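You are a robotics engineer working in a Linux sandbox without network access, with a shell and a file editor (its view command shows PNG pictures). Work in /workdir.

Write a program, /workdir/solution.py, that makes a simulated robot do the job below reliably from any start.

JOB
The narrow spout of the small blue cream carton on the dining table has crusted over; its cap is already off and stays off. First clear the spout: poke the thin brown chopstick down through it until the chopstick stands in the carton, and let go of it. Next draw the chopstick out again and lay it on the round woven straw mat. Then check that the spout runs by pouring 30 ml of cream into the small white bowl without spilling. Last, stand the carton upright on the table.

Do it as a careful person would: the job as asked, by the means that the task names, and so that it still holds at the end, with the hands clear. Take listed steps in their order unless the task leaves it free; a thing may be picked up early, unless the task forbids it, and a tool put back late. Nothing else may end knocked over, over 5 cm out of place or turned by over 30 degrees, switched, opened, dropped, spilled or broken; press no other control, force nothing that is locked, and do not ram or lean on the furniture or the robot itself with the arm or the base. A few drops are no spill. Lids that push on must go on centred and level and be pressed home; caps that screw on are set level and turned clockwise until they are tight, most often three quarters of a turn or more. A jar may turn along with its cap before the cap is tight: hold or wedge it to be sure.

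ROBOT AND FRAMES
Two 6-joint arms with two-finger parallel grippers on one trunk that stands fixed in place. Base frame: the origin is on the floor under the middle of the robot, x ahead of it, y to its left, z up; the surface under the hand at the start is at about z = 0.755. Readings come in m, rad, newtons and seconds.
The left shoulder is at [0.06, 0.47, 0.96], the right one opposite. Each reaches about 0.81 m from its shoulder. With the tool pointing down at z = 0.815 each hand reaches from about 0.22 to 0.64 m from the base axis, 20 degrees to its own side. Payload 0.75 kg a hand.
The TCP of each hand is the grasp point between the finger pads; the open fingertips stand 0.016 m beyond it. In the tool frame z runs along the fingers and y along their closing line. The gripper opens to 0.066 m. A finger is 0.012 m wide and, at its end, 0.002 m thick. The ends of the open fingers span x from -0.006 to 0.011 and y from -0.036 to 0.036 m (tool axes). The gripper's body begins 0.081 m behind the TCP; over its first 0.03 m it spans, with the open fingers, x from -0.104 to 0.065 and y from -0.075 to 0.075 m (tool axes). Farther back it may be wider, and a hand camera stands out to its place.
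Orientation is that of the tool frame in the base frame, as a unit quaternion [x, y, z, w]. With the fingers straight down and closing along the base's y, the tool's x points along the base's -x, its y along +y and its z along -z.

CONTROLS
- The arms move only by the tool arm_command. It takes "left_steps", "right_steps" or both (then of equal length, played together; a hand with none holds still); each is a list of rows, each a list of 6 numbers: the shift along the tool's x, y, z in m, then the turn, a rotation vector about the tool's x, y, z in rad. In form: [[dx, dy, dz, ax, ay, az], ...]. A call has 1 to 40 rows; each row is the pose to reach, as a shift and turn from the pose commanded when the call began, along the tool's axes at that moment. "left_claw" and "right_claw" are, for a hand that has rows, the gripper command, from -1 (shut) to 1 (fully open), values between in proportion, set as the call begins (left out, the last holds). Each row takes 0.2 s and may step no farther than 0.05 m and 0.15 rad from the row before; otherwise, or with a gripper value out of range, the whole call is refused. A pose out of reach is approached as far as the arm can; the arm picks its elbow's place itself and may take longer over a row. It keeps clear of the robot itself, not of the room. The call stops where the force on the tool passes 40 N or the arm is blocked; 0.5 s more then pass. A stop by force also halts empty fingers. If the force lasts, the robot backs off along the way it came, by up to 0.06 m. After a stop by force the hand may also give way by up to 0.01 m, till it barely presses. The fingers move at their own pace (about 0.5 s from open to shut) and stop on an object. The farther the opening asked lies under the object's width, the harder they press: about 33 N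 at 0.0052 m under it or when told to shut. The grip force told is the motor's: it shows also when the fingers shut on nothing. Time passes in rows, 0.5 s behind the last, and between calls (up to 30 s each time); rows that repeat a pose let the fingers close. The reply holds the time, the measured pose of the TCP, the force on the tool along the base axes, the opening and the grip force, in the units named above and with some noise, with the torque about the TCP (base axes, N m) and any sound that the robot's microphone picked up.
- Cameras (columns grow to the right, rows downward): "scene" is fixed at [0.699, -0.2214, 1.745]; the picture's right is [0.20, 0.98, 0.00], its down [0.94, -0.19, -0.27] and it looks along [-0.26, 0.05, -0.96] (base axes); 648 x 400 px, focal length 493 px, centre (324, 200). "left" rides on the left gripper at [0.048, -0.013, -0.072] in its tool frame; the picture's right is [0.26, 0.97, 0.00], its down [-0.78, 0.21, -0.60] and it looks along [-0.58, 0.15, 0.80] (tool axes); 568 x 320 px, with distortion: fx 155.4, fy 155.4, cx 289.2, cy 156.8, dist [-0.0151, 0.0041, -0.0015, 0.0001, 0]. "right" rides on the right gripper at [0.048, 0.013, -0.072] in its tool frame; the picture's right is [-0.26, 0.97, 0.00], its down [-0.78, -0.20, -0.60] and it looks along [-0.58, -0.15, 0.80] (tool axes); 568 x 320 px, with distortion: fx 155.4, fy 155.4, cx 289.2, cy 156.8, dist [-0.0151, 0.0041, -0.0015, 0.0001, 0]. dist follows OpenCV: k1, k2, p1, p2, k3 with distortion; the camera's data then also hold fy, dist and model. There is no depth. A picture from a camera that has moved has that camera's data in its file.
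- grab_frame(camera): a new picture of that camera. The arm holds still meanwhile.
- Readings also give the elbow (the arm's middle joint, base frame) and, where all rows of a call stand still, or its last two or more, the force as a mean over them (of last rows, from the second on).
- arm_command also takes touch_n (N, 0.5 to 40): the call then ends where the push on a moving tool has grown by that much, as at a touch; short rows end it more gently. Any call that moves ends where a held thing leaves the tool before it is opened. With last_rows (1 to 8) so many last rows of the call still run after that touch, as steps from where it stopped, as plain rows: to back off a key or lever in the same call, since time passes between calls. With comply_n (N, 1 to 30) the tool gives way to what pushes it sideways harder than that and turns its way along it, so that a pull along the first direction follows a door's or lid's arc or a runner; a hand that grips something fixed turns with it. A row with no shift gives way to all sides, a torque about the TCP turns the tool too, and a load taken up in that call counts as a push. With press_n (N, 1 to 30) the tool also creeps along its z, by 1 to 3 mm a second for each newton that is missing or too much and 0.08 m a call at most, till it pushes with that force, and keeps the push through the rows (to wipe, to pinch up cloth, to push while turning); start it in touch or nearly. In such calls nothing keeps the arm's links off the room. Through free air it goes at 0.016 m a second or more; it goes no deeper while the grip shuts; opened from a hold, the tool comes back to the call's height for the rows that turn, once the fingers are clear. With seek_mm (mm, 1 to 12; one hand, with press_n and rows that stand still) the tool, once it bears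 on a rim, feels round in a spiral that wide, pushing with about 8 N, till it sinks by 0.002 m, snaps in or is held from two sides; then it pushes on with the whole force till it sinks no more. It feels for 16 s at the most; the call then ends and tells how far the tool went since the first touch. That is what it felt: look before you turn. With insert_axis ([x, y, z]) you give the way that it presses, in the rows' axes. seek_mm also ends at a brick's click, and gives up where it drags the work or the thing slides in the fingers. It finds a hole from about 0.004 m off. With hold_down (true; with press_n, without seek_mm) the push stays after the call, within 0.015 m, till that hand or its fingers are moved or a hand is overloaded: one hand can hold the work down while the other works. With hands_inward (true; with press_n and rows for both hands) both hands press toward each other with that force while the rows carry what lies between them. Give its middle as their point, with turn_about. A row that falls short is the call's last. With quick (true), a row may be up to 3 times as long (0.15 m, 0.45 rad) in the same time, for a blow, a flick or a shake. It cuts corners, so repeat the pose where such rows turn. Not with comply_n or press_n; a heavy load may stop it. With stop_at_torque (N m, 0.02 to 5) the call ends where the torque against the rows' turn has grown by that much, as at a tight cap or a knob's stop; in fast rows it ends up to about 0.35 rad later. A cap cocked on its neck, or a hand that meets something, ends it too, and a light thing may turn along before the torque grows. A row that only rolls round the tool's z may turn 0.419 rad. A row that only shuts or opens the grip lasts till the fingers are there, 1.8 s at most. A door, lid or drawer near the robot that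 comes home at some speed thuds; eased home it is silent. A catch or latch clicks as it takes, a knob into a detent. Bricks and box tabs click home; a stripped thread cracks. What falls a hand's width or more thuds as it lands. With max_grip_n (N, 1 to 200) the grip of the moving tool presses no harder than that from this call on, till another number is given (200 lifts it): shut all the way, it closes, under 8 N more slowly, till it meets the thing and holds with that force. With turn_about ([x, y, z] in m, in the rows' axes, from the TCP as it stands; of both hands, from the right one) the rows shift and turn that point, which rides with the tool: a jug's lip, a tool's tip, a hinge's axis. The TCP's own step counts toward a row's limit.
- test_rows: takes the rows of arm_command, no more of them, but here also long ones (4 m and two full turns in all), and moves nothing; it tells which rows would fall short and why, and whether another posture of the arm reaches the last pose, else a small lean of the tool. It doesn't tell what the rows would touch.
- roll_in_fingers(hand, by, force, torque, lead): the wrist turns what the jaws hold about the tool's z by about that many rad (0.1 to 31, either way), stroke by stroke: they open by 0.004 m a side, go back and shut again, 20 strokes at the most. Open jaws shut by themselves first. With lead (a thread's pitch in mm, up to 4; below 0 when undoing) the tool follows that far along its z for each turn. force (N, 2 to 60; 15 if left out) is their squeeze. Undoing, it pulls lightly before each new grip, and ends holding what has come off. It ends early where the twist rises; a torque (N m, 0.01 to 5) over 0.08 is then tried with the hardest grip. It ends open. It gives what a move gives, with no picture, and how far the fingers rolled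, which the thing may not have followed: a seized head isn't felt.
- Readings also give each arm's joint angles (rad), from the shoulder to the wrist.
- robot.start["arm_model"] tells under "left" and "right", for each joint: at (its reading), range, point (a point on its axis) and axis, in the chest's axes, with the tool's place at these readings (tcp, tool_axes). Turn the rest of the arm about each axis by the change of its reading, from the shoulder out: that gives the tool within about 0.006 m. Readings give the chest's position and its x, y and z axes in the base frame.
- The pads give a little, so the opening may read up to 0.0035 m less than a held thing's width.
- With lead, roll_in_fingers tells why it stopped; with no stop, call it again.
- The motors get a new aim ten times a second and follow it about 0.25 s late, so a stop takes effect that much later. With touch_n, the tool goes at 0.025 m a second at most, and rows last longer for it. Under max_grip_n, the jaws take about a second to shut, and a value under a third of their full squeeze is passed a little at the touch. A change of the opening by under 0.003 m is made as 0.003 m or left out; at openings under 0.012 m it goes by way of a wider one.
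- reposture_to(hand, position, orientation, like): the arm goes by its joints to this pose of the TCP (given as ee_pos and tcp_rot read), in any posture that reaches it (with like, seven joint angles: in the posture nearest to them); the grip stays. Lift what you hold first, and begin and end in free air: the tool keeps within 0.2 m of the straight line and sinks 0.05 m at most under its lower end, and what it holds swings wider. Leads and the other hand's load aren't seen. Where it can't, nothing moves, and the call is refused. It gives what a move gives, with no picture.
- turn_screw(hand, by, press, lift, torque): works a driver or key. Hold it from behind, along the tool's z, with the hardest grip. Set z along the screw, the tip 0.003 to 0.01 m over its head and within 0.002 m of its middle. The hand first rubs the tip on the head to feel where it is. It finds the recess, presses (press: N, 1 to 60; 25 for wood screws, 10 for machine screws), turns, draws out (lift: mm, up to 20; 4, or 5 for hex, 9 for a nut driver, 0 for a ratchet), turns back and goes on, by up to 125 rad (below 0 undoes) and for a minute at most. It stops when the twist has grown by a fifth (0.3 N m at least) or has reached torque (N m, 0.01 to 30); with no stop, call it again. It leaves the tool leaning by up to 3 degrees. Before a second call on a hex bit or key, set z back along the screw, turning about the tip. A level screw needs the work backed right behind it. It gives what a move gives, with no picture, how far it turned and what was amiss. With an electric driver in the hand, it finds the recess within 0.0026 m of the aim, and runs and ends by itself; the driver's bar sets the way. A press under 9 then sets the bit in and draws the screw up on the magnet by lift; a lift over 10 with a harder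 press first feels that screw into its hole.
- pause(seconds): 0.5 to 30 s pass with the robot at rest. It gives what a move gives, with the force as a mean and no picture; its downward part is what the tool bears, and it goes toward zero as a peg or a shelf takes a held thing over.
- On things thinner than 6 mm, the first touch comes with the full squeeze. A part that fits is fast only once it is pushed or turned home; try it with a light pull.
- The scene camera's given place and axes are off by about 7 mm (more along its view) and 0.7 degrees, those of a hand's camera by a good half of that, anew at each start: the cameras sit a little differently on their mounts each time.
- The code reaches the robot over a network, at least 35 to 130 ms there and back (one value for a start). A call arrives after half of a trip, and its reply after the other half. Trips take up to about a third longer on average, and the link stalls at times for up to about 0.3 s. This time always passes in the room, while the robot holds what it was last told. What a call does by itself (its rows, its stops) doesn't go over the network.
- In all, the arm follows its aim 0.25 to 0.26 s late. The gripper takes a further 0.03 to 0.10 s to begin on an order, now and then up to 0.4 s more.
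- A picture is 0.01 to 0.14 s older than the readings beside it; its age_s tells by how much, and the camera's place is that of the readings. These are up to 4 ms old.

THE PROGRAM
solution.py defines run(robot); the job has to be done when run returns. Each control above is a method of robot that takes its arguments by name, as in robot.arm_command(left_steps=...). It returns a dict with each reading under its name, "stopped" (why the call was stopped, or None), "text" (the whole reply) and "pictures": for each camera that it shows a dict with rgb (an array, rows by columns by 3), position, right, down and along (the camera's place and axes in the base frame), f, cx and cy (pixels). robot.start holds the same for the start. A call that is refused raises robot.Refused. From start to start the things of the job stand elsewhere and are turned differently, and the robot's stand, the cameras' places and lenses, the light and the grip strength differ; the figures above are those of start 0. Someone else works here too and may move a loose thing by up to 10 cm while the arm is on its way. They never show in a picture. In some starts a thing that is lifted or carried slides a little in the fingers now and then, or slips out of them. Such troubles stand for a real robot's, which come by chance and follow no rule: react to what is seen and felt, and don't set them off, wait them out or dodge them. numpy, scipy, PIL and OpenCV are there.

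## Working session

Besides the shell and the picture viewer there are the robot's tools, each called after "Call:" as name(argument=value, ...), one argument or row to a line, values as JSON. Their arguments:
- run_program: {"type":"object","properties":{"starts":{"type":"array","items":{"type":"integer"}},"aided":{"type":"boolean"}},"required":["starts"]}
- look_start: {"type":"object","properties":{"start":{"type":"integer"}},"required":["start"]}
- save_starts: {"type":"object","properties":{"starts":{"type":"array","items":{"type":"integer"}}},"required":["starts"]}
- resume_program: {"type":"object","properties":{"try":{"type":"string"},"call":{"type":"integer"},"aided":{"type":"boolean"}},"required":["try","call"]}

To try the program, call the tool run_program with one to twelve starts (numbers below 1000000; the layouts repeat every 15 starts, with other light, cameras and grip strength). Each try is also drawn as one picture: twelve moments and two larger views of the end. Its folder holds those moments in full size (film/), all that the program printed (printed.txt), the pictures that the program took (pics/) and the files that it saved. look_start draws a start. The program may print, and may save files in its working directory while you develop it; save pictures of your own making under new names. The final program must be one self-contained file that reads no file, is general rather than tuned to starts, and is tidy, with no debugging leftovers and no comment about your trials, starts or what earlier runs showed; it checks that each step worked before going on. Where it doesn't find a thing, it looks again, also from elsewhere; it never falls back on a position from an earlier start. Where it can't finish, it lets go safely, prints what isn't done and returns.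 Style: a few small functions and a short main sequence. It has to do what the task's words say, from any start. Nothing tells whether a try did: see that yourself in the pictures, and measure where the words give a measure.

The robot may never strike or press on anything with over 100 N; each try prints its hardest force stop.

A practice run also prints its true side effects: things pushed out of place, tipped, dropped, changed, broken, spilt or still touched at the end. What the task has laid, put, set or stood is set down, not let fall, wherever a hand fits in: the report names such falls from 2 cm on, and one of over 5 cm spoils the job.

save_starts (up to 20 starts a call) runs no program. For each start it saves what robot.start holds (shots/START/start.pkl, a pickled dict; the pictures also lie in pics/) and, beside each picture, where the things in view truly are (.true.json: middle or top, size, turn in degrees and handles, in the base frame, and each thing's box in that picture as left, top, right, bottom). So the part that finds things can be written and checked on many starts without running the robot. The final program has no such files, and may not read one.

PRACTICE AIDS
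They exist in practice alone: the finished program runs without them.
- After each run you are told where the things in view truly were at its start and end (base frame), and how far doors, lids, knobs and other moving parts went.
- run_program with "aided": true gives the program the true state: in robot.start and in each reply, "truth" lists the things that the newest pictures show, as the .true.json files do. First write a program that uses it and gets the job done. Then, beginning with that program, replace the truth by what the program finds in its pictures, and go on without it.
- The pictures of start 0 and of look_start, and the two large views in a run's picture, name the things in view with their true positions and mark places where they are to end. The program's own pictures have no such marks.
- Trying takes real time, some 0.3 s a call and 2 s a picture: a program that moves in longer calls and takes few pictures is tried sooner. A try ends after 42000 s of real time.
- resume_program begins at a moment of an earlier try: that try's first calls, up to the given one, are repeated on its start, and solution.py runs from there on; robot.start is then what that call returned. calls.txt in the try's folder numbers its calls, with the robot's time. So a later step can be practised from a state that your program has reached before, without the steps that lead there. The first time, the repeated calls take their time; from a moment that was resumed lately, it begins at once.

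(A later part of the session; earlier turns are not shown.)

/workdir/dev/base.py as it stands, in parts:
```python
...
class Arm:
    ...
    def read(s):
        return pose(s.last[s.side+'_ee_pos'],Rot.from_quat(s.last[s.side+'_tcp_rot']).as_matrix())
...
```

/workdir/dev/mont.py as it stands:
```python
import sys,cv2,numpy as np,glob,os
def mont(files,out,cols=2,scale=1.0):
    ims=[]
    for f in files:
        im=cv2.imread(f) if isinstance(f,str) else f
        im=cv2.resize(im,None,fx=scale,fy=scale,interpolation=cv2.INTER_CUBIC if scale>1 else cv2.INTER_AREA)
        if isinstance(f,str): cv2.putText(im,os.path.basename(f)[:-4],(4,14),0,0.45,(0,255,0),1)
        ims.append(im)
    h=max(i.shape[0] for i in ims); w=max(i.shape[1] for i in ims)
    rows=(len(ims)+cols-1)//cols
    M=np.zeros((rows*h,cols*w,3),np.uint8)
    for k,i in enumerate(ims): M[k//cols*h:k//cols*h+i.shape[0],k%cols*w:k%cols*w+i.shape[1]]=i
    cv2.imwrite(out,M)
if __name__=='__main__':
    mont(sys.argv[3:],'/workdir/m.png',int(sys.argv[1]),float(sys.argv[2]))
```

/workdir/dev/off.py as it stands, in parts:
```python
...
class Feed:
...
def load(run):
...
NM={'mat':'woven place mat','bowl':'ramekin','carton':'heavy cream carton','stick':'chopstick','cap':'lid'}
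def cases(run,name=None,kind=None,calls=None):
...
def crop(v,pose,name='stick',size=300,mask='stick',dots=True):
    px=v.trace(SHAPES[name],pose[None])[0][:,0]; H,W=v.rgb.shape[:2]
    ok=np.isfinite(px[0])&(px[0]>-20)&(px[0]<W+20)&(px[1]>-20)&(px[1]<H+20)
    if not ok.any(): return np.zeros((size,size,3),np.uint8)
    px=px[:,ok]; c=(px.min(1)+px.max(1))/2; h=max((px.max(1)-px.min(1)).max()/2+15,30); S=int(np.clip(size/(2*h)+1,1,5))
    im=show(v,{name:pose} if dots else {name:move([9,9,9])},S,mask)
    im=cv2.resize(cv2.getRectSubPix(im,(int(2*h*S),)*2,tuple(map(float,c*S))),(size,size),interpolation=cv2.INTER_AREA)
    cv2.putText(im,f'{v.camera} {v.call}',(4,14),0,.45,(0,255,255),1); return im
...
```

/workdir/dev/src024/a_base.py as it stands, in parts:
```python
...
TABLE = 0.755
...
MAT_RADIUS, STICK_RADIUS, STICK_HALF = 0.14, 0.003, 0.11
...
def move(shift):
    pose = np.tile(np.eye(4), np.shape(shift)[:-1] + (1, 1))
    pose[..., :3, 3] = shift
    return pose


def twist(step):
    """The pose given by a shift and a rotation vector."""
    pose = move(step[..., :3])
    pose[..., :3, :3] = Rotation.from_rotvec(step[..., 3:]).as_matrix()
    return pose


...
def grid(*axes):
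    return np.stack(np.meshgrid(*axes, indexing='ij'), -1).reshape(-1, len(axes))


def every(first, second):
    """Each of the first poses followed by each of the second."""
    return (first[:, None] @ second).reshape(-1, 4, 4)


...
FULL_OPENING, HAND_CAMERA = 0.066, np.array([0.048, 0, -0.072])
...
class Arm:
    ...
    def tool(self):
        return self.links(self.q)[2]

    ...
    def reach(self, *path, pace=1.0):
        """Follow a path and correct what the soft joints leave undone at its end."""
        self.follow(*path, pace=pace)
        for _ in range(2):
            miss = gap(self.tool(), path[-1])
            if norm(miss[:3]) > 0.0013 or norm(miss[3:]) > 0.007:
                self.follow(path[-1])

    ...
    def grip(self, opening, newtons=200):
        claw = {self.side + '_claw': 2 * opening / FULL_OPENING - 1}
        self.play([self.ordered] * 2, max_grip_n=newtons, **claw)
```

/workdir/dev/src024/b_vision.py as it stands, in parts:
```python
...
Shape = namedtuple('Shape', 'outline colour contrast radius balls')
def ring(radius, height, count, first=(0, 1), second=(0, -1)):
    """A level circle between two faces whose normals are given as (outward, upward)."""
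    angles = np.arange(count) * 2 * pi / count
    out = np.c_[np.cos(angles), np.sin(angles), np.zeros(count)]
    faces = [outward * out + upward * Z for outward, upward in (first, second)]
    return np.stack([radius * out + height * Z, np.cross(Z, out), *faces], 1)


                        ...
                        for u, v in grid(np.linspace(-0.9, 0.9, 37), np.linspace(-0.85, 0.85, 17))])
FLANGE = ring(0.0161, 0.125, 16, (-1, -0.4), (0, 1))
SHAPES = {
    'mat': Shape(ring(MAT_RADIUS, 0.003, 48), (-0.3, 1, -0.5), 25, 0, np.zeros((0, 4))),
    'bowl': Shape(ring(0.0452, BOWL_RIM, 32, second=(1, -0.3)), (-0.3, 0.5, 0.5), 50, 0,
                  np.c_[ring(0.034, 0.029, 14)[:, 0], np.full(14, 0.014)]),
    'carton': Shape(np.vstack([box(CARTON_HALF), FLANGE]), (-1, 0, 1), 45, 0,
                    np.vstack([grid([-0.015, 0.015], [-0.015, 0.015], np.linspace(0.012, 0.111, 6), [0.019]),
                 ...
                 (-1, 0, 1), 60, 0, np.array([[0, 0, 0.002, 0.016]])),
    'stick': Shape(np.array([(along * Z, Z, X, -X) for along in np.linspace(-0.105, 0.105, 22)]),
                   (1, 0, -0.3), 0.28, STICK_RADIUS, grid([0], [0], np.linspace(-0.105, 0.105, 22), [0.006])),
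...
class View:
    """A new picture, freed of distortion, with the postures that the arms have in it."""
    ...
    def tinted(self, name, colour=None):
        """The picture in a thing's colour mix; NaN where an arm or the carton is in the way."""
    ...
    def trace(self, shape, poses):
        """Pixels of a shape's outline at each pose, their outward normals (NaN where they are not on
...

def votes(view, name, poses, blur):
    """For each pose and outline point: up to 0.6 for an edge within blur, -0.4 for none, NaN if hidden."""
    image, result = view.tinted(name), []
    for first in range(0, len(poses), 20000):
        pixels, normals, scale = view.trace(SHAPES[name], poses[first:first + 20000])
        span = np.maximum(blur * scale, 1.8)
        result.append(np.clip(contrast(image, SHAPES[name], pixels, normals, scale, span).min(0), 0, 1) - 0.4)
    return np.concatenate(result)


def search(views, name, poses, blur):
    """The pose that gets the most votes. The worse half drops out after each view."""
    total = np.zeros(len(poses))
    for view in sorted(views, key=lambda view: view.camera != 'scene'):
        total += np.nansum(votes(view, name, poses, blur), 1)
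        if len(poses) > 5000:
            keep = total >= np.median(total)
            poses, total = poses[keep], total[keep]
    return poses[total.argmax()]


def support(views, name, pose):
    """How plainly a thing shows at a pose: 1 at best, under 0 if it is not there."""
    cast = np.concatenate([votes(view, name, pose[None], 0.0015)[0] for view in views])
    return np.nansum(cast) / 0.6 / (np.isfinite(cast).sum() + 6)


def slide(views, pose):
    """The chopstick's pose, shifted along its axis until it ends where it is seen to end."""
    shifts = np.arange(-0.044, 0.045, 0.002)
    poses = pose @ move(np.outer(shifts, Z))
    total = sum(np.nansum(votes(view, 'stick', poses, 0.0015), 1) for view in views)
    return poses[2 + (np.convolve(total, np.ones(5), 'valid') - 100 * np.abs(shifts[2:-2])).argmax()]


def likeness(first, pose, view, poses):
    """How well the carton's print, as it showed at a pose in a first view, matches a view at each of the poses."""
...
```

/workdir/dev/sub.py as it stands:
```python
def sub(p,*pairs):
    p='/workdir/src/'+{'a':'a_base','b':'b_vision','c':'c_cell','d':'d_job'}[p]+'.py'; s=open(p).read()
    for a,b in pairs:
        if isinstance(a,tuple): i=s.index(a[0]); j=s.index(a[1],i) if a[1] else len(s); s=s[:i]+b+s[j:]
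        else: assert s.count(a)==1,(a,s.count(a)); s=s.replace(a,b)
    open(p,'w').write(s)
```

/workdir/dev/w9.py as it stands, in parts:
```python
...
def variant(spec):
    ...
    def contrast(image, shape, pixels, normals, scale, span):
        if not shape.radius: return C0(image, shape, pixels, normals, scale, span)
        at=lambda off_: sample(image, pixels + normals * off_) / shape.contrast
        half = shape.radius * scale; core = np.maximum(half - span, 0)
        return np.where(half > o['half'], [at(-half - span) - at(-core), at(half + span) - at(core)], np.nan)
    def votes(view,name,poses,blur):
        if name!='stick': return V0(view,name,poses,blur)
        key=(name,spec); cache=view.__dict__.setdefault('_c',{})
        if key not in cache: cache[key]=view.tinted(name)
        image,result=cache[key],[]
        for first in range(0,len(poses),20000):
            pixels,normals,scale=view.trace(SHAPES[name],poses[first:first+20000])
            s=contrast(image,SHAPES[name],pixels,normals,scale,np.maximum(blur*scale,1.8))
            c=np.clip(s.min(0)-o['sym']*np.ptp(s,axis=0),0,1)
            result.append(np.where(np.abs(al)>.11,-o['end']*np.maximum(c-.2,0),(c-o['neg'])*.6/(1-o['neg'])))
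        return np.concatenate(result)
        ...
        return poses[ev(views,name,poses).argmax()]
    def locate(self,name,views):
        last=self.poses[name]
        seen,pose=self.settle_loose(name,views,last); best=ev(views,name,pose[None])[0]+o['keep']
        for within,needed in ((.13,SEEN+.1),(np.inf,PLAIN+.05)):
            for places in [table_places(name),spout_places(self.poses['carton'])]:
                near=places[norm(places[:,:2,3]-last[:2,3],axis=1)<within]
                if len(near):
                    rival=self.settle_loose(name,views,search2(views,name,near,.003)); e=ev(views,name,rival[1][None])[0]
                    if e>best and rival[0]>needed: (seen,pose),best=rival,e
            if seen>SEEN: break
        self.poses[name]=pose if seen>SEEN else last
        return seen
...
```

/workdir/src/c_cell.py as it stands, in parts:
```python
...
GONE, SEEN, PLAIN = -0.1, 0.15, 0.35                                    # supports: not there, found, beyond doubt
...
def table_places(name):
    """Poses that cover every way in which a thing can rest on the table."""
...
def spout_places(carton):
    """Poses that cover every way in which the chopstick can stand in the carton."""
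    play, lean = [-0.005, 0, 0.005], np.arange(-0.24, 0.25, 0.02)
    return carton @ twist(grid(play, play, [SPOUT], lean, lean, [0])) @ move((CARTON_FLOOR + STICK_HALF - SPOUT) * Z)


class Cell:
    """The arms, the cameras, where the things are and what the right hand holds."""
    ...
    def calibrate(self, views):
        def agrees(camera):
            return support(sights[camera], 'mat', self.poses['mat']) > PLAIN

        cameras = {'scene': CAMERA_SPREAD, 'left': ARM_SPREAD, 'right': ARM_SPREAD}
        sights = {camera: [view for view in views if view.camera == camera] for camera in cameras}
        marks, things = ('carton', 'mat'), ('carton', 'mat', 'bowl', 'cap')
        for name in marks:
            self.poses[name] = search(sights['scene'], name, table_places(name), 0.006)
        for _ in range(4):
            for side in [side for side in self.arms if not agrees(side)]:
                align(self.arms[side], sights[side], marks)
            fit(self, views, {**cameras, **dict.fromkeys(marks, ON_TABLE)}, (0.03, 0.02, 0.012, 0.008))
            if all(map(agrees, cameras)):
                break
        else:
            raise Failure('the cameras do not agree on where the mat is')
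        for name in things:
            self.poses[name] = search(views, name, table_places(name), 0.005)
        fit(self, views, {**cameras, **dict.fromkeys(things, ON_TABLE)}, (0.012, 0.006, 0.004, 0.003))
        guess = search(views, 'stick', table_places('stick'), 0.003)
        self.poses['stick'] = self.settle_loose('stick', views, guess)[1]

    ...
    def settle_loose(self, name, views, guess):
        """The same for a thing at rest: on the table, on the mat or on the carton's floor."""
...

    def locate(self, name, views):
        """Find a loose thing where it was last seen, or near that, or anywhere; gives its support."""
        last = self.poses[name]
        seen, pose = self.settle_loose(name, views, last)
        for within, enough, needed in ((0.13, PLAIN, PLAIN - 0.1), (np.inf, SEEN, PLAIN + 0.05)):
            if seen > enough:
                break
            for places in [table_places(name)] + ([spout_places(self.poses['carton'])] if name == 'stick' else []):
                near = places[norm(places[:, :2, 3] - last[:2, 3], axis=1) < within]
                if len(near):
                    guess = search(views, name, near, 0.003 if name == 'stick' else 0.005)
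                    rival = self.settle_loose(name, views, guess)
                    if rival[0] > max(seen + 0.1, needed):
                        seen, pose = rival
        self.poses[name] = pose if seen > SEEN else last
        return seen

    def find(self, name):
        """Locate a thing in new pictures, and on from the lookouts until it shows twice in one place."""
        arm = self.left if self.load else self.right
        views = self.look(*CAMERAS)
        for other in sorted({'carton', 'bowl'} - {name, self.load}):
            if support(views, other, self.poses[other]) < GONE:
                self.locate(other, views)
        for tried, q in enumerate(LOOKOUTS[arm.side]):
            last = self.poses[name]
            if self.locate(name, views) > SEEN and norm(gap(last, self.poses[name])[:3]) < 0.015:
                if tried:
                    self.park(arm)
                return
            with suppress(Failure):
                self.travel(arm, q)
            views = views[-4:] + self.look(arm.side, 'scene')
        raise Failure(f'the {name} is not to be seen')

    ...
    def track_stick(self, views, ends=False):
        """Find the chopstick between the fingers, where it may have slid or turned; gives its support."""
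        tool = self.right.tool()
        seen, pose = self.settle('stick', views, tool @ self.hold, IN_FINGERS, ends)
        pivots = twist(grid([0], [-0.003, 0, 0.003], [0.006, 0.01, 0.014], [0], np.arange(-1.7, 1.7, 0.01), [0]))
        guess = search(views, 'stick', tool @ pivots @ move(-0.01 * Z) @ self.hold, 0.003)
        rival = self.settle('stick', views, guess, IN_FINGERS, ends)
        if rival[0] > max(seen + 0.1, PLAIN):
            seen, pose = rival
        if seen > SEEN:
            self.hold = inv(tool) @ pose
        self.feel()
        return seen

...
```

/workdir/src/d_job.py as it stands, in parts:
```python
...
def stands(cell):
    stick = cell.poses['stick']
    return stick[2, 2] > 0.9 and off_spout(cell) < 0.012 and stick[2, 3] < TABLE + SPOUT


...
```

```bash
cd /workdir
cd dev && export OMP_NUM_THREADS=1 OPENBLAS_NUM_THREADS=1 && timeout 500 python w9.py c=.22,b=.5,neg=.3,loc=1,two=0,end=3,sym=.15 c=.22,b=.3,neg=.3,loc=1,two=0,end=3,sym=.15 c=.22,b=.5,neg=.3,loc=1,two=0,end=3,sym=0; cat v17.py
```

```text
c=.22,b=.5,neg=.3,loc=1,two=0,end=3,sym=.15 | true prior: right 151 along 1 wrong 0 none 6 | moved: right 138 along 3 wrong 2 none 15 | 140s [0.24 0.33 0.46]
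     21t43/80:0.27  0.26~ 23t43/83:0.30  0.30~ 23t46/94:0.26~ 0.04X 23t47/70:0.58  0.36X 23t47/104:0.36  0.35~ 24t47/70:0.58  0.36X
c=.22,b=.3,neg=.3,loc=1,two=0,end=3,sym=.15 | true prior: right 152 along 0 wrong 1 none 5 | moved: right 118 along 3 wrong 3 none 34 | 228s [0.19 0.29 0.48]
     21t39/81:0.41X 0.41X 23t35/83:0.61  0.28X 23t43/83:0.19  0.33~ 23t47/70:0.58  0.35X 23t47/97:0.49  0.45~ 23t47/104:0.37  0.39~
from off import *
np.set_printoptions(precision=1,suppress=True)
for run in sorted(glob.glob('/workdir/runs/023_*')):
    out=run[-7:]; prev=None
    for c,cell,V in cases(run,'stick','track'):
        ends=len(V)==2 and V[1].camera=='left' and V[0].camera=='left'
        if not ends and prev is not None and prev[0]: cell.hold=prev[1]
        h=cell.hold; t=time.process_time(); s=cell.track_stick(V,ends); prev=(not ends,cell.hold)
        e=(cell.poses['stick'][:3,3]-c['truth']['chopstick']['centre']-(cell.poses['mat'][:3,3]+.002*Z-c['truth']['woven place mat']['centre']))*1e3
        out+=' | %s%.2f e%.0f sl%.0f'%('' if ends else '*',s,norm(e),np.degrees(np.arctan2(cell.hold[0,2],-cell.hold[2,2])))
    print(out,'%.1fs'%(time.process_time()-t),flush=True)
```

```bash
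cd /workdir/dev && export OMP_NUM_THREADS=1 OPENBLAS_NUM_THREADS=1 && pkill -f w9.py; (timeout 280 python v17.py > /tmp/v17_old.txt 2>&1); cat /tmp/v17_old.txt; diff -rq ../src src024 && echo "src unchanged since src024"
```

```text
start32 | 0.77 e4 sl-90 | 0.79 e4 sl-90 | 0.70 e6 sl-90 | *0.77 e5 sl39 | *0.56 e5 sl40 0.2s
start35 | 0.78 e1 sl-90 | 0.82 e1 sl-90 | 0.81 e1 sl-90 | 0.79 e3 sl-90 | *0.29 e2 sl39 | *0.68 e1 sl37 0.2s
start41 | *0.68 e4 sl40 | *0.58 e15 sl35 | *0.76 e15 sl35 0.2s
start42 | 0.83 e3 sl-90 | 0.85 e3 sl-90 | 0.83 e3 sl-90 | 0.82 e3 sl-91 | 0.81 e4 sl-90 | *0.76 e3 sl41 | *0.77 e3 sl41 | *0.85 e2 sl41 | *0.85 e3 sl41 0.3s
start43 | 0.78 e4 sl-90 | 0.75 e3 sl-90 | 0.75 e5 sl-90 | *0.76 e4 sl40 | *0.71 e3 sl41 0.2s
start44 | 0.81 e4 sl-90 | 0.74 e4 sl-90 | 0.73 e4 sl-90 | *0.55 e4 sl39 | *0.66 e3 sl40 0.1s
start45 | 0.84 e3 sl-85 | 0.85 e2 sl-85 | 0.85 e2 sl-85 | 0.83 e3 sl-85 | *0.76 e9 sl38 | *-0.16 e12 sl38 0.1s
start46 | 0.68 e1 sl-87 | 0.71 e2 sl-87 | 0.70 e2 sl-87 | 0.71 e3 sl-87 | *0.59 e4 sl40 | *0.69 e4 sl40 0.2s
start47 | 0.60 e11 sl-88 | 0.76 e5 sl-88 | 0.76 e6 sl-88 | *0.74 e5 sl41 | *0.75 e3 sl41 | *0.75 e3 sl41 0.2s
start48 | 0.83 e3 sl-89 | 0.80 e4 sl-89 | 0.77 e4 sl-90 | 0.77 e3 sl-89 | 0.78 e5 sl-89 | *0.84 e4 sl40 | *0.80 e1 sl40 0.2s
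start49 | 0.79 e3 sl-90 | 0.67 e2 sl-90 | 0.64 e4 sl-90 | 0.69 e3 sl-90 | *0.75 e6 sl39 | *0.77 e6 sl40 0.2s
start53 | 0.71 e1 sl-90 | 0.77 e1 sl-90 | 0.77 e1 sl-90 | 0.78 e4 sl-90 | *0.43 e3 sl41 | *0.57 e5 sl34 | *0.42 e5 sl33 0.2s
src unchanged since src024
```

```bash
cd /workdir/dev && export OMP_NUM_THREADS=1 OPENBLAS_NUM_THREADS=1 && cat > w10.py <<'EOF'
from off import *
import re
np.set_printoptions(precision=1,suppress=True)
for run in sorted(glob.glob('/workdir/runs/02[34]_*')):
    st,log,C=pickle.load(open(run+'/log.pkl','rb'))
    if not C: continue
    cell=Cell(Feed(st))
    for k,e in C[0]['errors'].items(): cell.errors[k][:]=e
    out=run[-11:]
    for i,(n,kw,r) in enumerate(log):
        if kw.get('right_claw')==-1 and kw.get('max_grip_n')==200:
            zs=[]
            for j in (i-1,i,i+1):
                if log[j][0]=='grab_frame': continue
                cell.reading.update(log[j][2]); zs.append(cell.right.tool()[2,3]-TABLE)
            if zs[0]<.04: out+=' | %d z %s w %.4f fz %.0f'%(i+1,1e3*np.array(zs),r['right_gripper_width'],log[i-1][2]['right_contact_force'][2])
    T=open(run+'/verbose.txt').read()
    out+=' hold '+' '.join(m.split()[2] for m in re.findall(r'watch_spout.*hold \[([^\]]*)\]',T)[:3])+' miss '+' '.join('%.1f'%(1e3*float(m)) for m in re.findall(r'watch_spout miss (\S+)',T))
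    print(out[:260])
EOF
python w10.py
```

```text
023_start32 | 85 z [16.  15.4 38.6] w 0.0044 fz 9 hold 0.0146 0.0139 0.0138 miss 6.7 2.1 1.2
023_start35 | 87 z [16.9 16.9 33.6] w 0.0047 fz 6 hold 0.0134 0.0137 0.0138 miss 2.1 3.2 1.4 1.6
023_start41 | 85 z [16.3 15.8 35.9] w 0.0044 fz -3 hold 0.0135 0.0135 0.0135 miss 3.2 1.1 0.9
023_start42 | 87 z [17.6 17.4 30.8] w 0.0044 fz 4 hold 0.0163 0.0159 0.0161 miss 3.8 5.2 3.3 0.9 3.1
023_start43 | 87 z [16.3 16.3 32.9] w 0.0046 fz 6 hold 0.0161 0.0159 0.0158 miss 2.2 2.4 2.3
023_start44 | 87 z [16.6 16.6 34.1] w 0.0047 fz 5 hold 0.0125 0.0119 0.0126 miss 6.2 1.4 1.1
023_start45 | 86 z [15.5 16.2 38.1] w 0.0044 fz -7 hold 0.0237 0.0235 0.0238 miss 22.0 5.4 1.4 1.4
023_start46 | 86 z [15.2 15.  37. ] w 0.0046 fz 3 | 111 z [16.5 16.5 32.9] w 0.0044 fz 5 hold 0.0217 0.0216 0.0218 miss 14.1 2.9 2.5 1.1
023_start47 | 84 z [16.3 15.1 15.1] w 0.0000 fz 6 | 108 z [15.7 16.  39.4] w 0.0044 fz 5 hold 0.0186 0.0179 0.0179 miss 7.7 1.0 1.0
023_start48 | 86 z [16.7 15.8 15.8] w 0.0000 fz 6 | 109 z [16.5 15.9 37.4] w 0.0044 fz 14 hold 0.013 0.0127 0.012 miss 2.0 4.0 3.1 1.4 2.2
023_start49 | 84 z [15.2 15.2 39.5] w 0.0044 fz -7 hold 0.0126 0.012 0.0115 miss 5.8 4.1 1.8 1.2
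023_start53 | 110 z [16.3 16.1 36.5] w 0.0045 fz 18 hold 0.0152 0.0153 0.0151 miss 3.1 3.9 0.9 2.4
024_start41 | 86 z [15.8 16.  16. ] w 0.0044 fz 8 | 341 z [ 31.8  47.8 146.1] w 0.0052 fz -8 hold 0.0137 0.0133 0.0132 miss 4.5 1.6 1.0
024_start45 | 86 z [15.7 15.5 15.5] w 0.0044 fz 13 hold 0.0156 0.0158 0.016 miss 4.1 2.6 3.8 3.9 4.3 1.6 1.6 4.5
024_start46 | 86 z [16.6 15.2 15.7] w 0.0046 fz 5 | 322 z [ 36.8  46.8 155. ] w 0.0065 fz -8 hold 0.0152 0.0159 0.0156 miss 0.3 2.1 1.3
024_start47 | 87 z [15.5 15.3 15.3] w 0.0047 fz 6 | 363 z [ 36.1  48.  157.3] w 0.0062 fz -7 hold 0.0154 0.015 0.0143 miss 6.7 3.2 3.0 4.3 3.4 1.1
024_start48 | 87 z [16.4 16.4 15.5] w 0.0000 fz 4 | 212 z [16.8 16.8 16.8] w 0.0044 fz 5 | 456 z [ 33.1  45.4 150.5] w 0.0064 fz -5 hold 0.0151 0.0154 0.0153 miss 5.6 2.4 2.4
024_start51 | 87 z [17.2 20.9 20.9] w 0.0000 fz -8 | 109 z [16.7 16.1 16.1] w 0.0046 fz 6 | 352 z [ 32.8  46.1 147.7] w 0.0073 fz -6 hold 0.016 0.0164 0.0156 miss 3.8 1.4 3.0
024_start52 | 87 z [16.4 15.6 16.7] w 0.0047 fz 3 | 328 z [ 39.4  44.2 164. ] w 0.0062 fz -7 hold 0.0151 0.0147 0.0147 miss 3.7 2.0 2.9
024_start53 | 85 z [16.3 15.6 15.6] w 0.0045 fz 9 | 326 z [ 32.9  49.2 145.4] w 0.0048 fz -6 hold 0.015 0.0148 0.0143 miss 0.9 2.0 0.7
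024_start54 | 85 z [16.9 16.6 16.6] w 0.0045 fz 8 | 354 z [ 36.7  48.7 154.1] w 0.0043 fz -8 hold 0.0154 0.0162 0.0153 miss 1.1 3.5 3.3 2.7 1.5 3.7
024_start55 | 354 z [16.6 17.2 17.5] w 0.0000 fz -6 | 441 z [14.9 14.9 14.9] w 0.0000 fz 5 | 733 z [15.4 14.8 14.5] w 0.0000 fz 3 hold  miss 
024_start56 | 87 z [16. 16. 16.] w 0.0047 fz 3 | 342 z [ 35.3  42.2 149. ] w 0.0079 fz -4 hold 0.0229 0.0217 0.0222 miss 21.2 4.7 3.1 2.0 2.1
```

```bash
cd /workdir/dev && export OMP_NUM_THREADS=1 OPENBLAS_NUM_THREADS=1 && cat > e1.py <<'EOF'
exec(open('sub.py').read())
sub('a',("claw = {self.side + '_claw': 2 * opening / FULL_OPENING - 1}","claw = {self.side + '_claw': min(2 * opening / FULL_OPENING - 1, 1)}"))
sub('b',
("FLANGE = ring(0.0161, 0.125, 16, (-1, -0.4), (0, 1))\n",
 "FLANGE = ring(0.0161, 0.125, 16, (-1, -0.4), (0, 1))\nALONG_STICK = np.r_[-0.165, -0.145, -0.125, np.linspace(-0.105, 0.105, 22), 0.125, 0.145, 0.165]\n"),
(("    'stick': Shape(","}\nCAMERA"),
"""    'stick': Shape(np.array([(along * Z, Z, X, -X) for along in ALONG_STICK]),
                   (1, 0, -0.5), 0.22, STICK_RADIUS, grid([0], [0], ALONG_STICK[3:-3], [0.006])),
"""),
(("def votes(","def support("),
'''def votes(view, name, poses, blur):
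    """For each pose and outline point: up to 0.6 for an edge within blur, under 0 for none, NaN if hidden.
    A line with unlike sides, or one that runs on beyond the ends, is not the chopstick."""
    image, found = view.tinted(name), []
    for first in range(0, len(poses), 20000):
        pixels, normals, scale = view.trace(SHAPES[name], poses[first:first + 20000])
        sides = contrast(image, SHAPES[name], pixels, normals, scale, np.maximum(blur * scale, 1.8))
        found.extend(np.clip(sides.min(0) - 0.15 * np.ptp(sides, axis=0), 0, 1))
    found = np.array(found)
    if name != 'stick':
        return found - 0.4
    return np.where(np.abs(ALONG_STICK) < STICK_HALF, 0.86 * found - 0.26, -3 * np.maximum(found - 0.2, 0))


def evidence(views, name, poses):
    """The sum of all votes for each of the poses."""
    return sum(np.nansum(votes(view, name, poses, 0.0015), 1) for view in views)


def search(views, name, poses, blur):
    """The pose that gets the most votes. The worse half drops out after each view, and the best few
    are tried again with small nudges."""
    total = np.zeros(len(poses))
    for view in sorted(views, key=lambda view: view.camera != 'scene'):
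        total += np.nansum(votes(view, name, poses, blur), 1)
        if len(poses) > 5000:
            keep = total >= np.median(total)
            poses, total = poses[keep], total[keep]
    if name == 'stick':
        steps = np.array([-0.013, 0, 0.013])
        poses = every(poses[np.argsort(-total)[:60]], twist(grid(steps / 10, [0], steps, [0], steps, [0])))
        total = evidence(views, name, poses)
    return poses[total.argmax()]


'''),
("""    total = sum(np.nansum(votes(view, 'stick', poses, 0.0015), 1) for view in views)
    return poses[2 + (np.convolve(total, np.ones(5), 'valid') - 100 * np.abs(shifts[2:-2])).argmax()]""",
"""    total = np.convolve(evidence(views, 'stick', poses), np.ones(5), 'valid')
    return poses[2 + (total - 100 * np.abs(shifts[2:-2])).argmax()]"""),
)
sub('b',("""        found.extend(np.clip(sides.min(0) - 0.15 * np.ptp(sides, axis=0), 0, 1))
    found = np.array(found)""","""        found.append(np.clip(sides.min(0) - 0.15 * np.ptp(sides, axis=0), 0, 1))
    found = np.concatenate(found)"""))
sub('c',
(("    def locate(self","    def find(self"),
'''    def locate(self, name, views):
        """Find a loose thing where it was last seen, or near that, or anywhere; gives its support."""
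        last = self.poses[name]
        seen, pose = self.settle_loose(name, views, last)
        kinds = [table_places(name)] + ([spout_places(self.poses['carton'])] if name == 'stick' else [])
        for within, needed in ((0.13, SEEN + 0.1), (np.inf, PLAIN + 0.05)):
            for places in kinds:
                near = places[norm(places[:, :2, 3] - last[:2, 3], axis=1) < within]
                if len(near):
                    rival = self.settle_loose(name, views, search(views, name, near))
                    if rival[0] > needed and beats(views, name, rival[1], pose):
                        seen, pose = rival
            if seen > SEEN:
                self.poses[name] = pose
                return seen
        self.poses[name] = last
        return seen

'''),
("search(sights['scene'], name, table_places(name), 0.006)","search(sights['scene'], name, table_places(name))"),
("search(views, name, table_places(name), 0.005)","search(views, name, table_places(name))"),
("search(views, 'stick', table_places('stick'), 0.003)","search(views, 'stick', table_places('stick'))"),
("move(-0.01 * Z) @ self.hold, 0.003)","move(-0.01 * Z) @ self.hold)"),
)
sub('b',("def search(views, name, poses, blur):",'''def beats(views, name, rival, pose):
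    """Whether a rival pose gets clearly more votes than the one that was believed so far."""
    new, old = evidence(views, name, np.array([rival, pose]))
    return new > old + max(1.5, 0.1 * old)


def search(views, name, poses):'''),
("        total += np.nansum(votes(view, name, poses, blur), 1)\n        if len","        total += np.nansum(votes(view, name, poses, 0.003 if name == 'stick' else 0.005), 1)\n        if len"))
EOF
python e1.py && (timeout 200 python w9.py src; timeout 280 python v17.py)
```

```text
start32 | 0.71 e4 sl-90 | 0.74 e4 sl-90 | 0.57 e6 sl-90 | *0.80 e5 sl39 | *0.50 e5 sl40 0.3s
start35 | 0.73 e3 sl-90 | 0.74 e1 sl-90 | 0.75 e2 sl-90 | 0.71 e3 sl-90 | *0.37 e2 sl40 | *0.60 e1 sl37 0.3s
start41 | *0.62 e4 sl40 | *0.01 e6 sl40 | *0.68 e3 sl37 0.3s
start42 | 0.68 e3 sl-90 | 0.73 e3 sl-90 | 0.73 e4 sl-90 | 0.71 e3 sl-91 | 0.65 e2 sl-90 | *0.76 e5 sl41 | *0.50 e3 sl40 | *0.74 e2 sl41 | *0.73 e3 sl41 0.2s
start43 | 0.63 e3 sl-90 | 0.66 e3 sl-90 | 0.65 e5 sl-90 | *0.74 e4 sl40 | *0.73 e3 sl41 0.2s
start44 | 0.67 e3 sl-90 | 0.65 e4 sl-90 | 0.67 e4 sl-90 | *0.56 e4 sl39 | *0.67 e2 sl41 0.3s
start45 | 0.67 e3 sl-85 | 0.73 e2 sl-85 | 0.73 e3 sl-85 | 0.70 e5 sl-85 | *0.73 e8 sl38 | *0.57 e5 sl37 0.4s
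start46 | 0.53 e2 sl-87 | 0.62 e2 sl-87 | 0.64 e4 sl-87 | 0.62 e3 sl-87 | *0.58 e4 sl40 | *0.59 e4 sl40 0.3s
start47 | 0.45 e11 sl-88 | 0.74 e5 sl-88 | 0.70 e6 sl-88 | *0.67 e5 sl41 | *0.67 e3 sl41 | *0.66 e3 sl41 0.3s
start48 | 0.71 e3 sl-89 | 0.71 e4 sl-89 | 0.65 e4 sl-90 | 0.66 e3 sl-89 | 0.63 e5 sl-89 | *0.81 e4 sl40 | *0.69 e1 sl40 0.2s
start49 | 0.59 e3 sl-90 | 0.65 e1 sl-90 | 0.56 e3 sl-90 | 0.56 e8 sl-90 | *0.73 e6 sl39 | *0.71 e6 sl40 0.2s
start53 | 0.61 e1 sl-90 | 0.73 e1 sl-90 | 0.75 e3 sl-90 | 0.68 e4 sl-90 | *0.45 e3 sl41 | *0.57 e5 sl34 | *0.35 e5 sl33 0.3s
```

```bash
cd /workdir/dev && export OMP_NUM_THREADS=1 OPENBLAS_NUM_THREADS=1 && cat > w11.py <<'EOF'
import off
from off import *
if len(sys.argv)>1:
    for f in sorted(glob.glob(f'/workdir/dev/{sys.argv[1]}/*.py')): exec(open(f).read(),off.__dict__)
E=[]
for run in sorted(glob.glob('/workdir/runs/024_*')+glob.glob('/workdir/runs/023_start4[5-9]')):
    for c,cell,V in off.cases(run,'stick','track'):
        if not (len(V)==2 and V[1].camera=='left' and V[0].camera=='left'): continue
        s=cell.track_stick(V,True); T=c['truth']
        e=cell.poses['stick'][:3,3]-cell.poses['carton'][:3,3]-(np.subtract(T['chopstick']['centre'],T[NM['carton']]['centre'])+[0,0,.0665])
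        E.append([s,*e*1e3])
E=np.array(E); print(len(E),'mean',E.mean(0),'std',E.std(0),'min',E.min(0),'max',E.max(0))
EOF
(python w11.py src024 & python w11.py; wait); timeout 420 python w9.py src
```

```text
63 mean [ 0.76 -0.11  0.33 -0.08] std [0.06 0.53 0.54 2.29] min [  0.6   -1.59  -0.95 -10.55] max [0.85 1.03 1.47 4.07]
63 mean [ 0.66 -0.01  0.31 -0.25] std [0.06 0.55 0.54 2.67] min [  0.45  -1.38  -1.   -10.61] max [0.77 1.13 1.52 4.08]
src                                | true prior: right 151 along 1 wrong 0 none 6 | moved: right 142 along 3 wrong 2 none 11 | 185s [0.23 0.32 0.46]
     21t39/81:0.33  0.33X 23t46/94:0.26~ 0.27~ 23t47/104:0.36  0.35~ 24t41/83:0.53  0.44~ 24t55/244:0.27  0.26X
```

```bash
cd /workdir/dev && export OMP_NUM_THREADS=1 OPENBLAS_NUM_THREADS=1 && cat > w12.py <<'EOF'
# replay all locate cases other than the lying stick
from off import *
from multiprocessing import Pool
def one(run):
    out=[]
    for c,cell,V in cases(run,None,'locate'):
        n=c['name']; T=c['truth']; t=T[NM[n]]
        if n=='stick' and t['centre'][2]<.77: continue
        s=cell.locate(n,V); p=cell.poses[n]
        mid=p[:3,3]+p[:3,2]*{'mat':.002,'bowl':.021,'carton':.0665,'stick':0}[n]
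        out.append((n,run[-11:],c['call'],s,norm(mid-t['centre'])*1e3,stands(cell) if n=='stick' else 1))
    return out
if __name__=='__main__':
    with Pool(2) as p: R=sum(p.map(one,sorted(glob.glob('/workdir/runs/024_*')+glob.glob('/workdir/runs/023_start4[1-8]')),1),[])
    for n in ('mat','bowl','carton','stick'):
        A=np.array([r[3:] for r in R if r[0]==n]); print(n,len(A),'support',np.percentile(A[:,0],[0,5,50]),'err',np.percentile(A[:,1],[50,95,100]),A[:,2].mean())
        print('   ',[(r[1],r[2],round(r[3],2),round(r[4])) for r in R if r[0]==n and (r[3]<.2 or r[4]>12 or not r[5])])
EOF
timeout 550 python w12.py
```

```text
mat 23 support [0.68 0.73 0.78] err [ 4.64 17.22 18.58] 1.0
    [('023_start41', 162, np.float64(0.84), 19), ('023_start41', 170, np.float64(0.75), 18)]
bowl 67 support [-0.33 -0.28  0.83] err [  5.08  18.92 142.62] 1.0
    [('023_start41', 76, np.float64(-0.33), 18), ('023_start41', 131, np.float64(0.68), 98), ('023_start41', 170, np.float64(0.49), 143), ('023_start41', 192, np.float64(0.41), 18), ('023_start41', 198, np.float64(-0.24), 18), ('023_start41', 213, np.float64(-0.28), 18), ('023_start41', 217, np.float64(-0.28), 18), ('023_start41', 221, np.float64(-0.28), 18), ('023_start41', 225, np.float64(0.4), 104), ('023_start41', 232, np.float64(0.68), 19), ('023_start41', 239, np.float64(0.33), 19), ('023_start41', 246, np.float64(0.25), 19), ('024_start41', 76, np.float64(-0.26), 1), ('024_start41', 206, np.float64(0.02), 1), ('024_start41', 210, np.float64(0.02), 1), ('024_start47', 241, np.float64(0.83), 12)]
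carton 147 support [0.11 0.31 0.61] err [ 4.7  16.8  17.53] 1.0
    [('023_start41', 96, np.float64(0.11), 17), ('023_start41', 98, np.float64(0.71), 17), ('023_start41', 108, np.float64(0.13), 17), ('023_start41', 110, np.float64(0.72), 17), ('023_start41', 119, np.float64(0.14), 17), ('023_start41', 121, np.float64(0.72), 17), ('023_start41', 188, np.float64(0.86), 16), ('023_start41', 198, np.float64(0.78), 17), ('023_start41', 205, np.float64(0.57), 18), ('023_start41', 355, np.float64(0.54), 17)]
stick 73 support [0.18 0.28 0.45] err [  5.77  69.74 167.26] 0.9452054794520548
    [('023_start41', 131, np.float64(0.41), 17), ('023_start41', 135, np.float64(0.41), 17), ('023_start41', 141, np.float64(0.32), 16), ('023_start41', 148, np.float64(0.18), 17), ('024_start47', 164, np.float64(0.51), 14), ('024_start47', 168, np.float64(0.36), 13), ('024_start47', 174, np.float64(0.38), 149), ('024_start52', 130, np.float64(0.3), 150), ('024_start52', 134, np.float64(0.31), 150), ('024_start56', 160, np.float64(0.27), 167)]
```

```bash
cd /workdir/dev && export OMP_NUM_THREADS=1 OPENBLAS_NUM_THREADS=1 && cat > w13.py <<'EOF'
from off import *
ims=[]
for run,call in (('47',174),('52',130),('56',160)):
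    for c,cell,V in cases('/workdir/runs/024_start'+run,'stick','locate',(call,)):
        s0,P=cell.settle_loose('stick',V,cell.poses['stick']); s=cell.locate('stick',V); Q=cell.poses['stick']
        print(run,'prior %.2f'%s0,evidence(V,'stick',np.array([P,Q])),'rival %.2f'%s,Q[:3,3],Q[:3,2],[(v.camera,evidence([v],'stick',np.array([P,Q]))) for v in V])
        for v in V:
            if abs(evidence([v],'stick',np.array([P,Q]))).max()>.5: ims+=[crop(v,P),crop(v,Q)]
for c,cell,V in cases('/workdir/runs/024_start41','bowl','locate',(76,206)):
    for v in V: ims.append(crop(v,cell.poses['bowl'],'bowl',mask='bowl'))
mont(ims,'/workdir/m.png',4)
EOF
python w13.py
```

```text
Traceback (most recent call last):
  File "/workdir/dev/w13.py", line 5, in <module>
    s0,P=cell.settle_loose('stick',V,cell.poses['stick']); s=cell.locate('stick',V); Q=cell.poses['stick']
                                                             ~~~~~~~~~~~^^^^^^^^^^^
  File "/workdir/src/c_cell.py", line 135, in locate
    last = self.poses[name]
           ~~~~~~~~~~^^^^^^
KeyError: 'stick'
```

View /workdir/m.png

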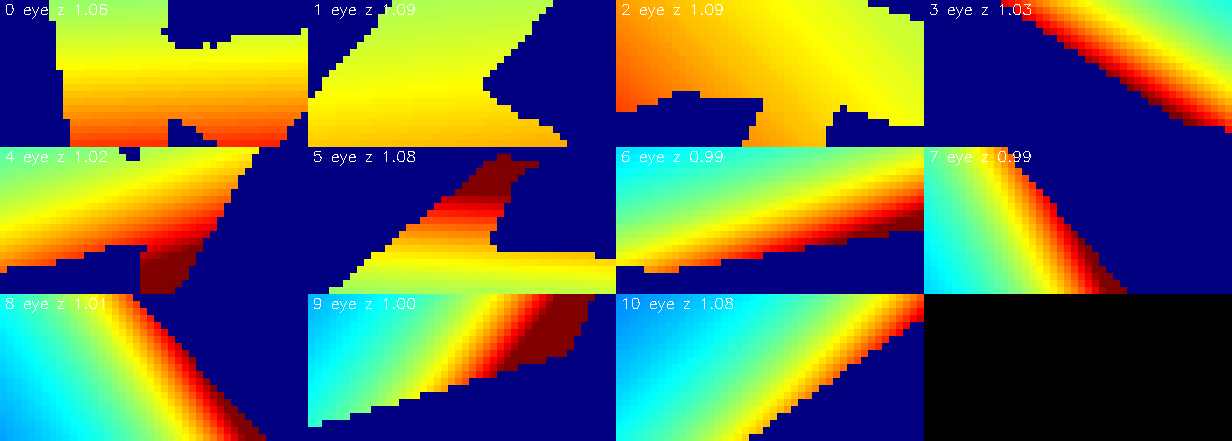

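```bash
cd /workdir/dev && export OMP_NUM_THREADS=1 OPENBLAS_NUM_THREADS=1 && sed -i "s/s0,P=cell.settle_loose('stick',V,cell.poses\['stick'\]); s=/L=cell.poses['stick']; s0,P=cell.settle_loose('stick',V,L); cell.poses['stick']=L; s=/" w13.py && python w13.py
```

```text
47 prior 0.09 [1.  3.9] rival 0.38 [ 0.33 -0.27  0.76] [0.03 1.   0.  ] [('scene', array([0., 0.], dtype=float32)), ('left', array([2.4, 0. ], dtype=float32)), ('right', array([-1.4,  3.9], dtype=float32))]
52 prior 0.34 [3.24 7.14] rival 0.30 [ 0.34 -0.15  0.76] [ 0.02 -1.    0.  ] [('scene', array([0.  , 7.48], dtype=float32)), ('left', array([ 2.09, -0.34], dtype=float32)), ('right', array([1.15, 0.  ], dtype=float32))]
56 prior 0.36 [ 3.94 10.23] rival 0.27 [ 0.65 -0.11  0.76] [0.04 1.   0.  ] [('scene', array([0.  , 5.72], dtype=float32)), ('left', array([4.8 , 1.37], dtype=float32)), ('right', array([-0.86,  3.15], dtype=float32))]
```

View /workdir/m.png

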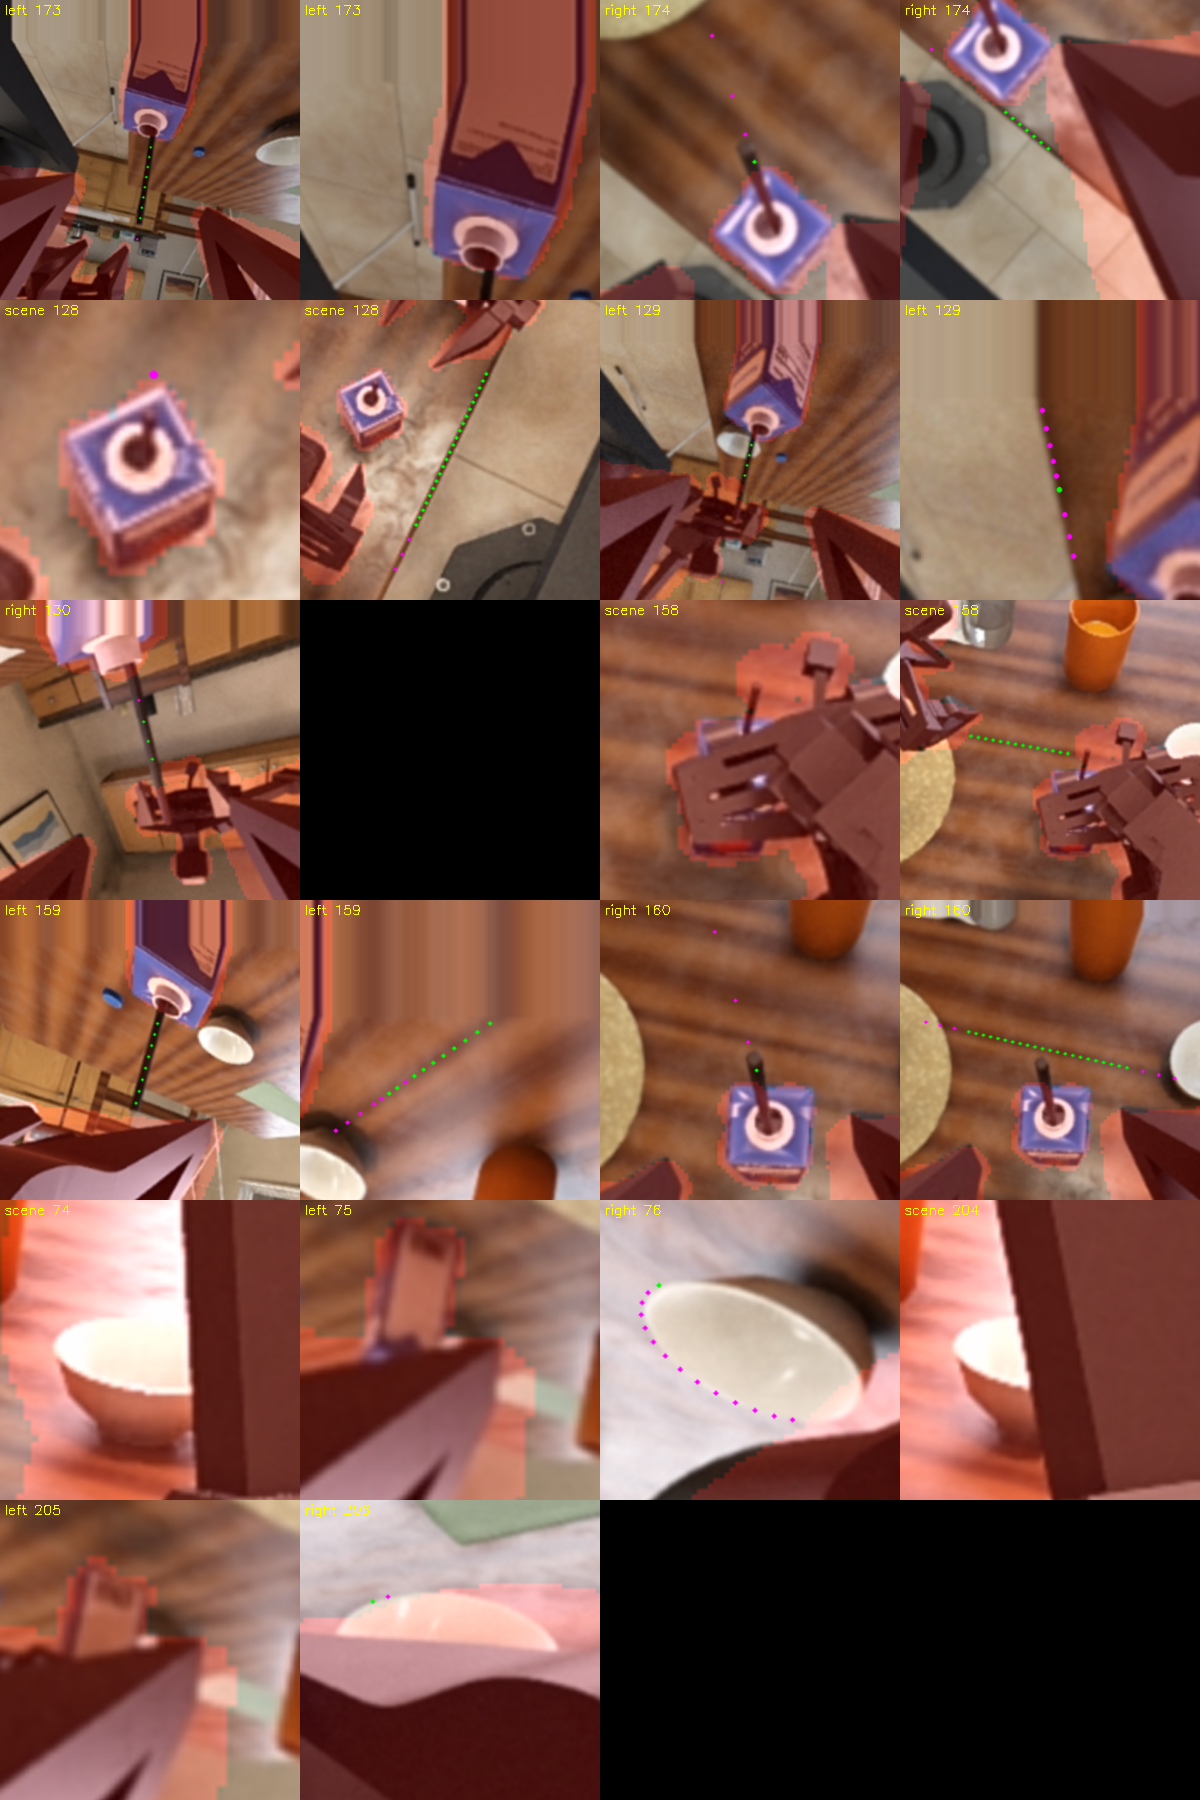

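```bash
cd /workdir/dev && export OMP_NUM_THREADS=1 OPENBLAS_NUM_THREADS=1 && cat > w14.py <<'EOF'
# per-point sides for the true stick and for the best false lines -> lines.pkl
import off
from off import *
from multiprocessing import Pool
D=pickle.load(open('/workdir/dev/sticks.pkl','rb'))
T0=View.tinted
def tinted(s,name,colour=None):
    c=s.__dict__.setdefault('_t',{})
    if (name,colour) not in c: c[name,colour]=T0(s,name,colour)
    return c[name,colour]
View.tinted=tinted
PL=table_places('stick')
def prof(V,P):
    out=[]
    for v in V:
        px,nr,sc=v.trace(SHAPES['stick'],P[None]); sp=np.maximum(.0015*sc,1.8)
        out.append([contrast(v.tinted('stick',col),SHAPES['stick']._replace(contrast=1),px,nr,sc,sp)[:,0] for col in ((1,0,-.5),(1,0,-.3),(.33,.33,.33))]+[np.r_[sc,sc]*.003])
    return np.array(out) # views,4,2,28
def one(run):
    T=D[run]; T=dict(T[:8]+T[8::20]); out=[]
    if not T: return out
    for c,cell,V in cases(run,'stick','locate',list(T)):
        Q=T[c['call']]; cell.poses.pop('stick'); loc=inv(Q)@PL
        ends=[np.abs(loc[:,0,3]+k*loc[:,0,2]) for k in (-.1,0,.1)]
        far=PL[(np.min(ends,0)>.015)&(np.sign(loc[:,0,3]-.1*loc[:,0,2])==np.sign(loc[:,0,3]+.1*loc[:,0,2]))|(np.abs(loc[:,0,2])>.5)]
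        F=[]
        for k in range(2):
            s,P=cell.settle_loose('stick',V,search(V,'stick',far)); F.append((P,prof(V,P)))
            l=inv(P)@far; far=far[(np.abs(l[:,0,3])>.015)|(np.abs(l[:,0,2])>.15)]
        out.append(dict(run=run[-11:],call=c['call'],cams=[v.camera for v in V],Q=Q,true=prof(V,Q),false=F))
    return out
if __name__=='__main__':
    with Pool(2) as p: R=sum(p.map(one,[r for r in D if '021' not in r or r[-2:] in ('33','36','39','40','43')],1),[])
    pickle.dump(R,open('/workdir/dev/lines.pkl','wb')); print(len(R))
EOF
time timeout 570 python w14.py
```

```text
real	9m30.011s
user	0m0.509s
sys	0m0.243s
```

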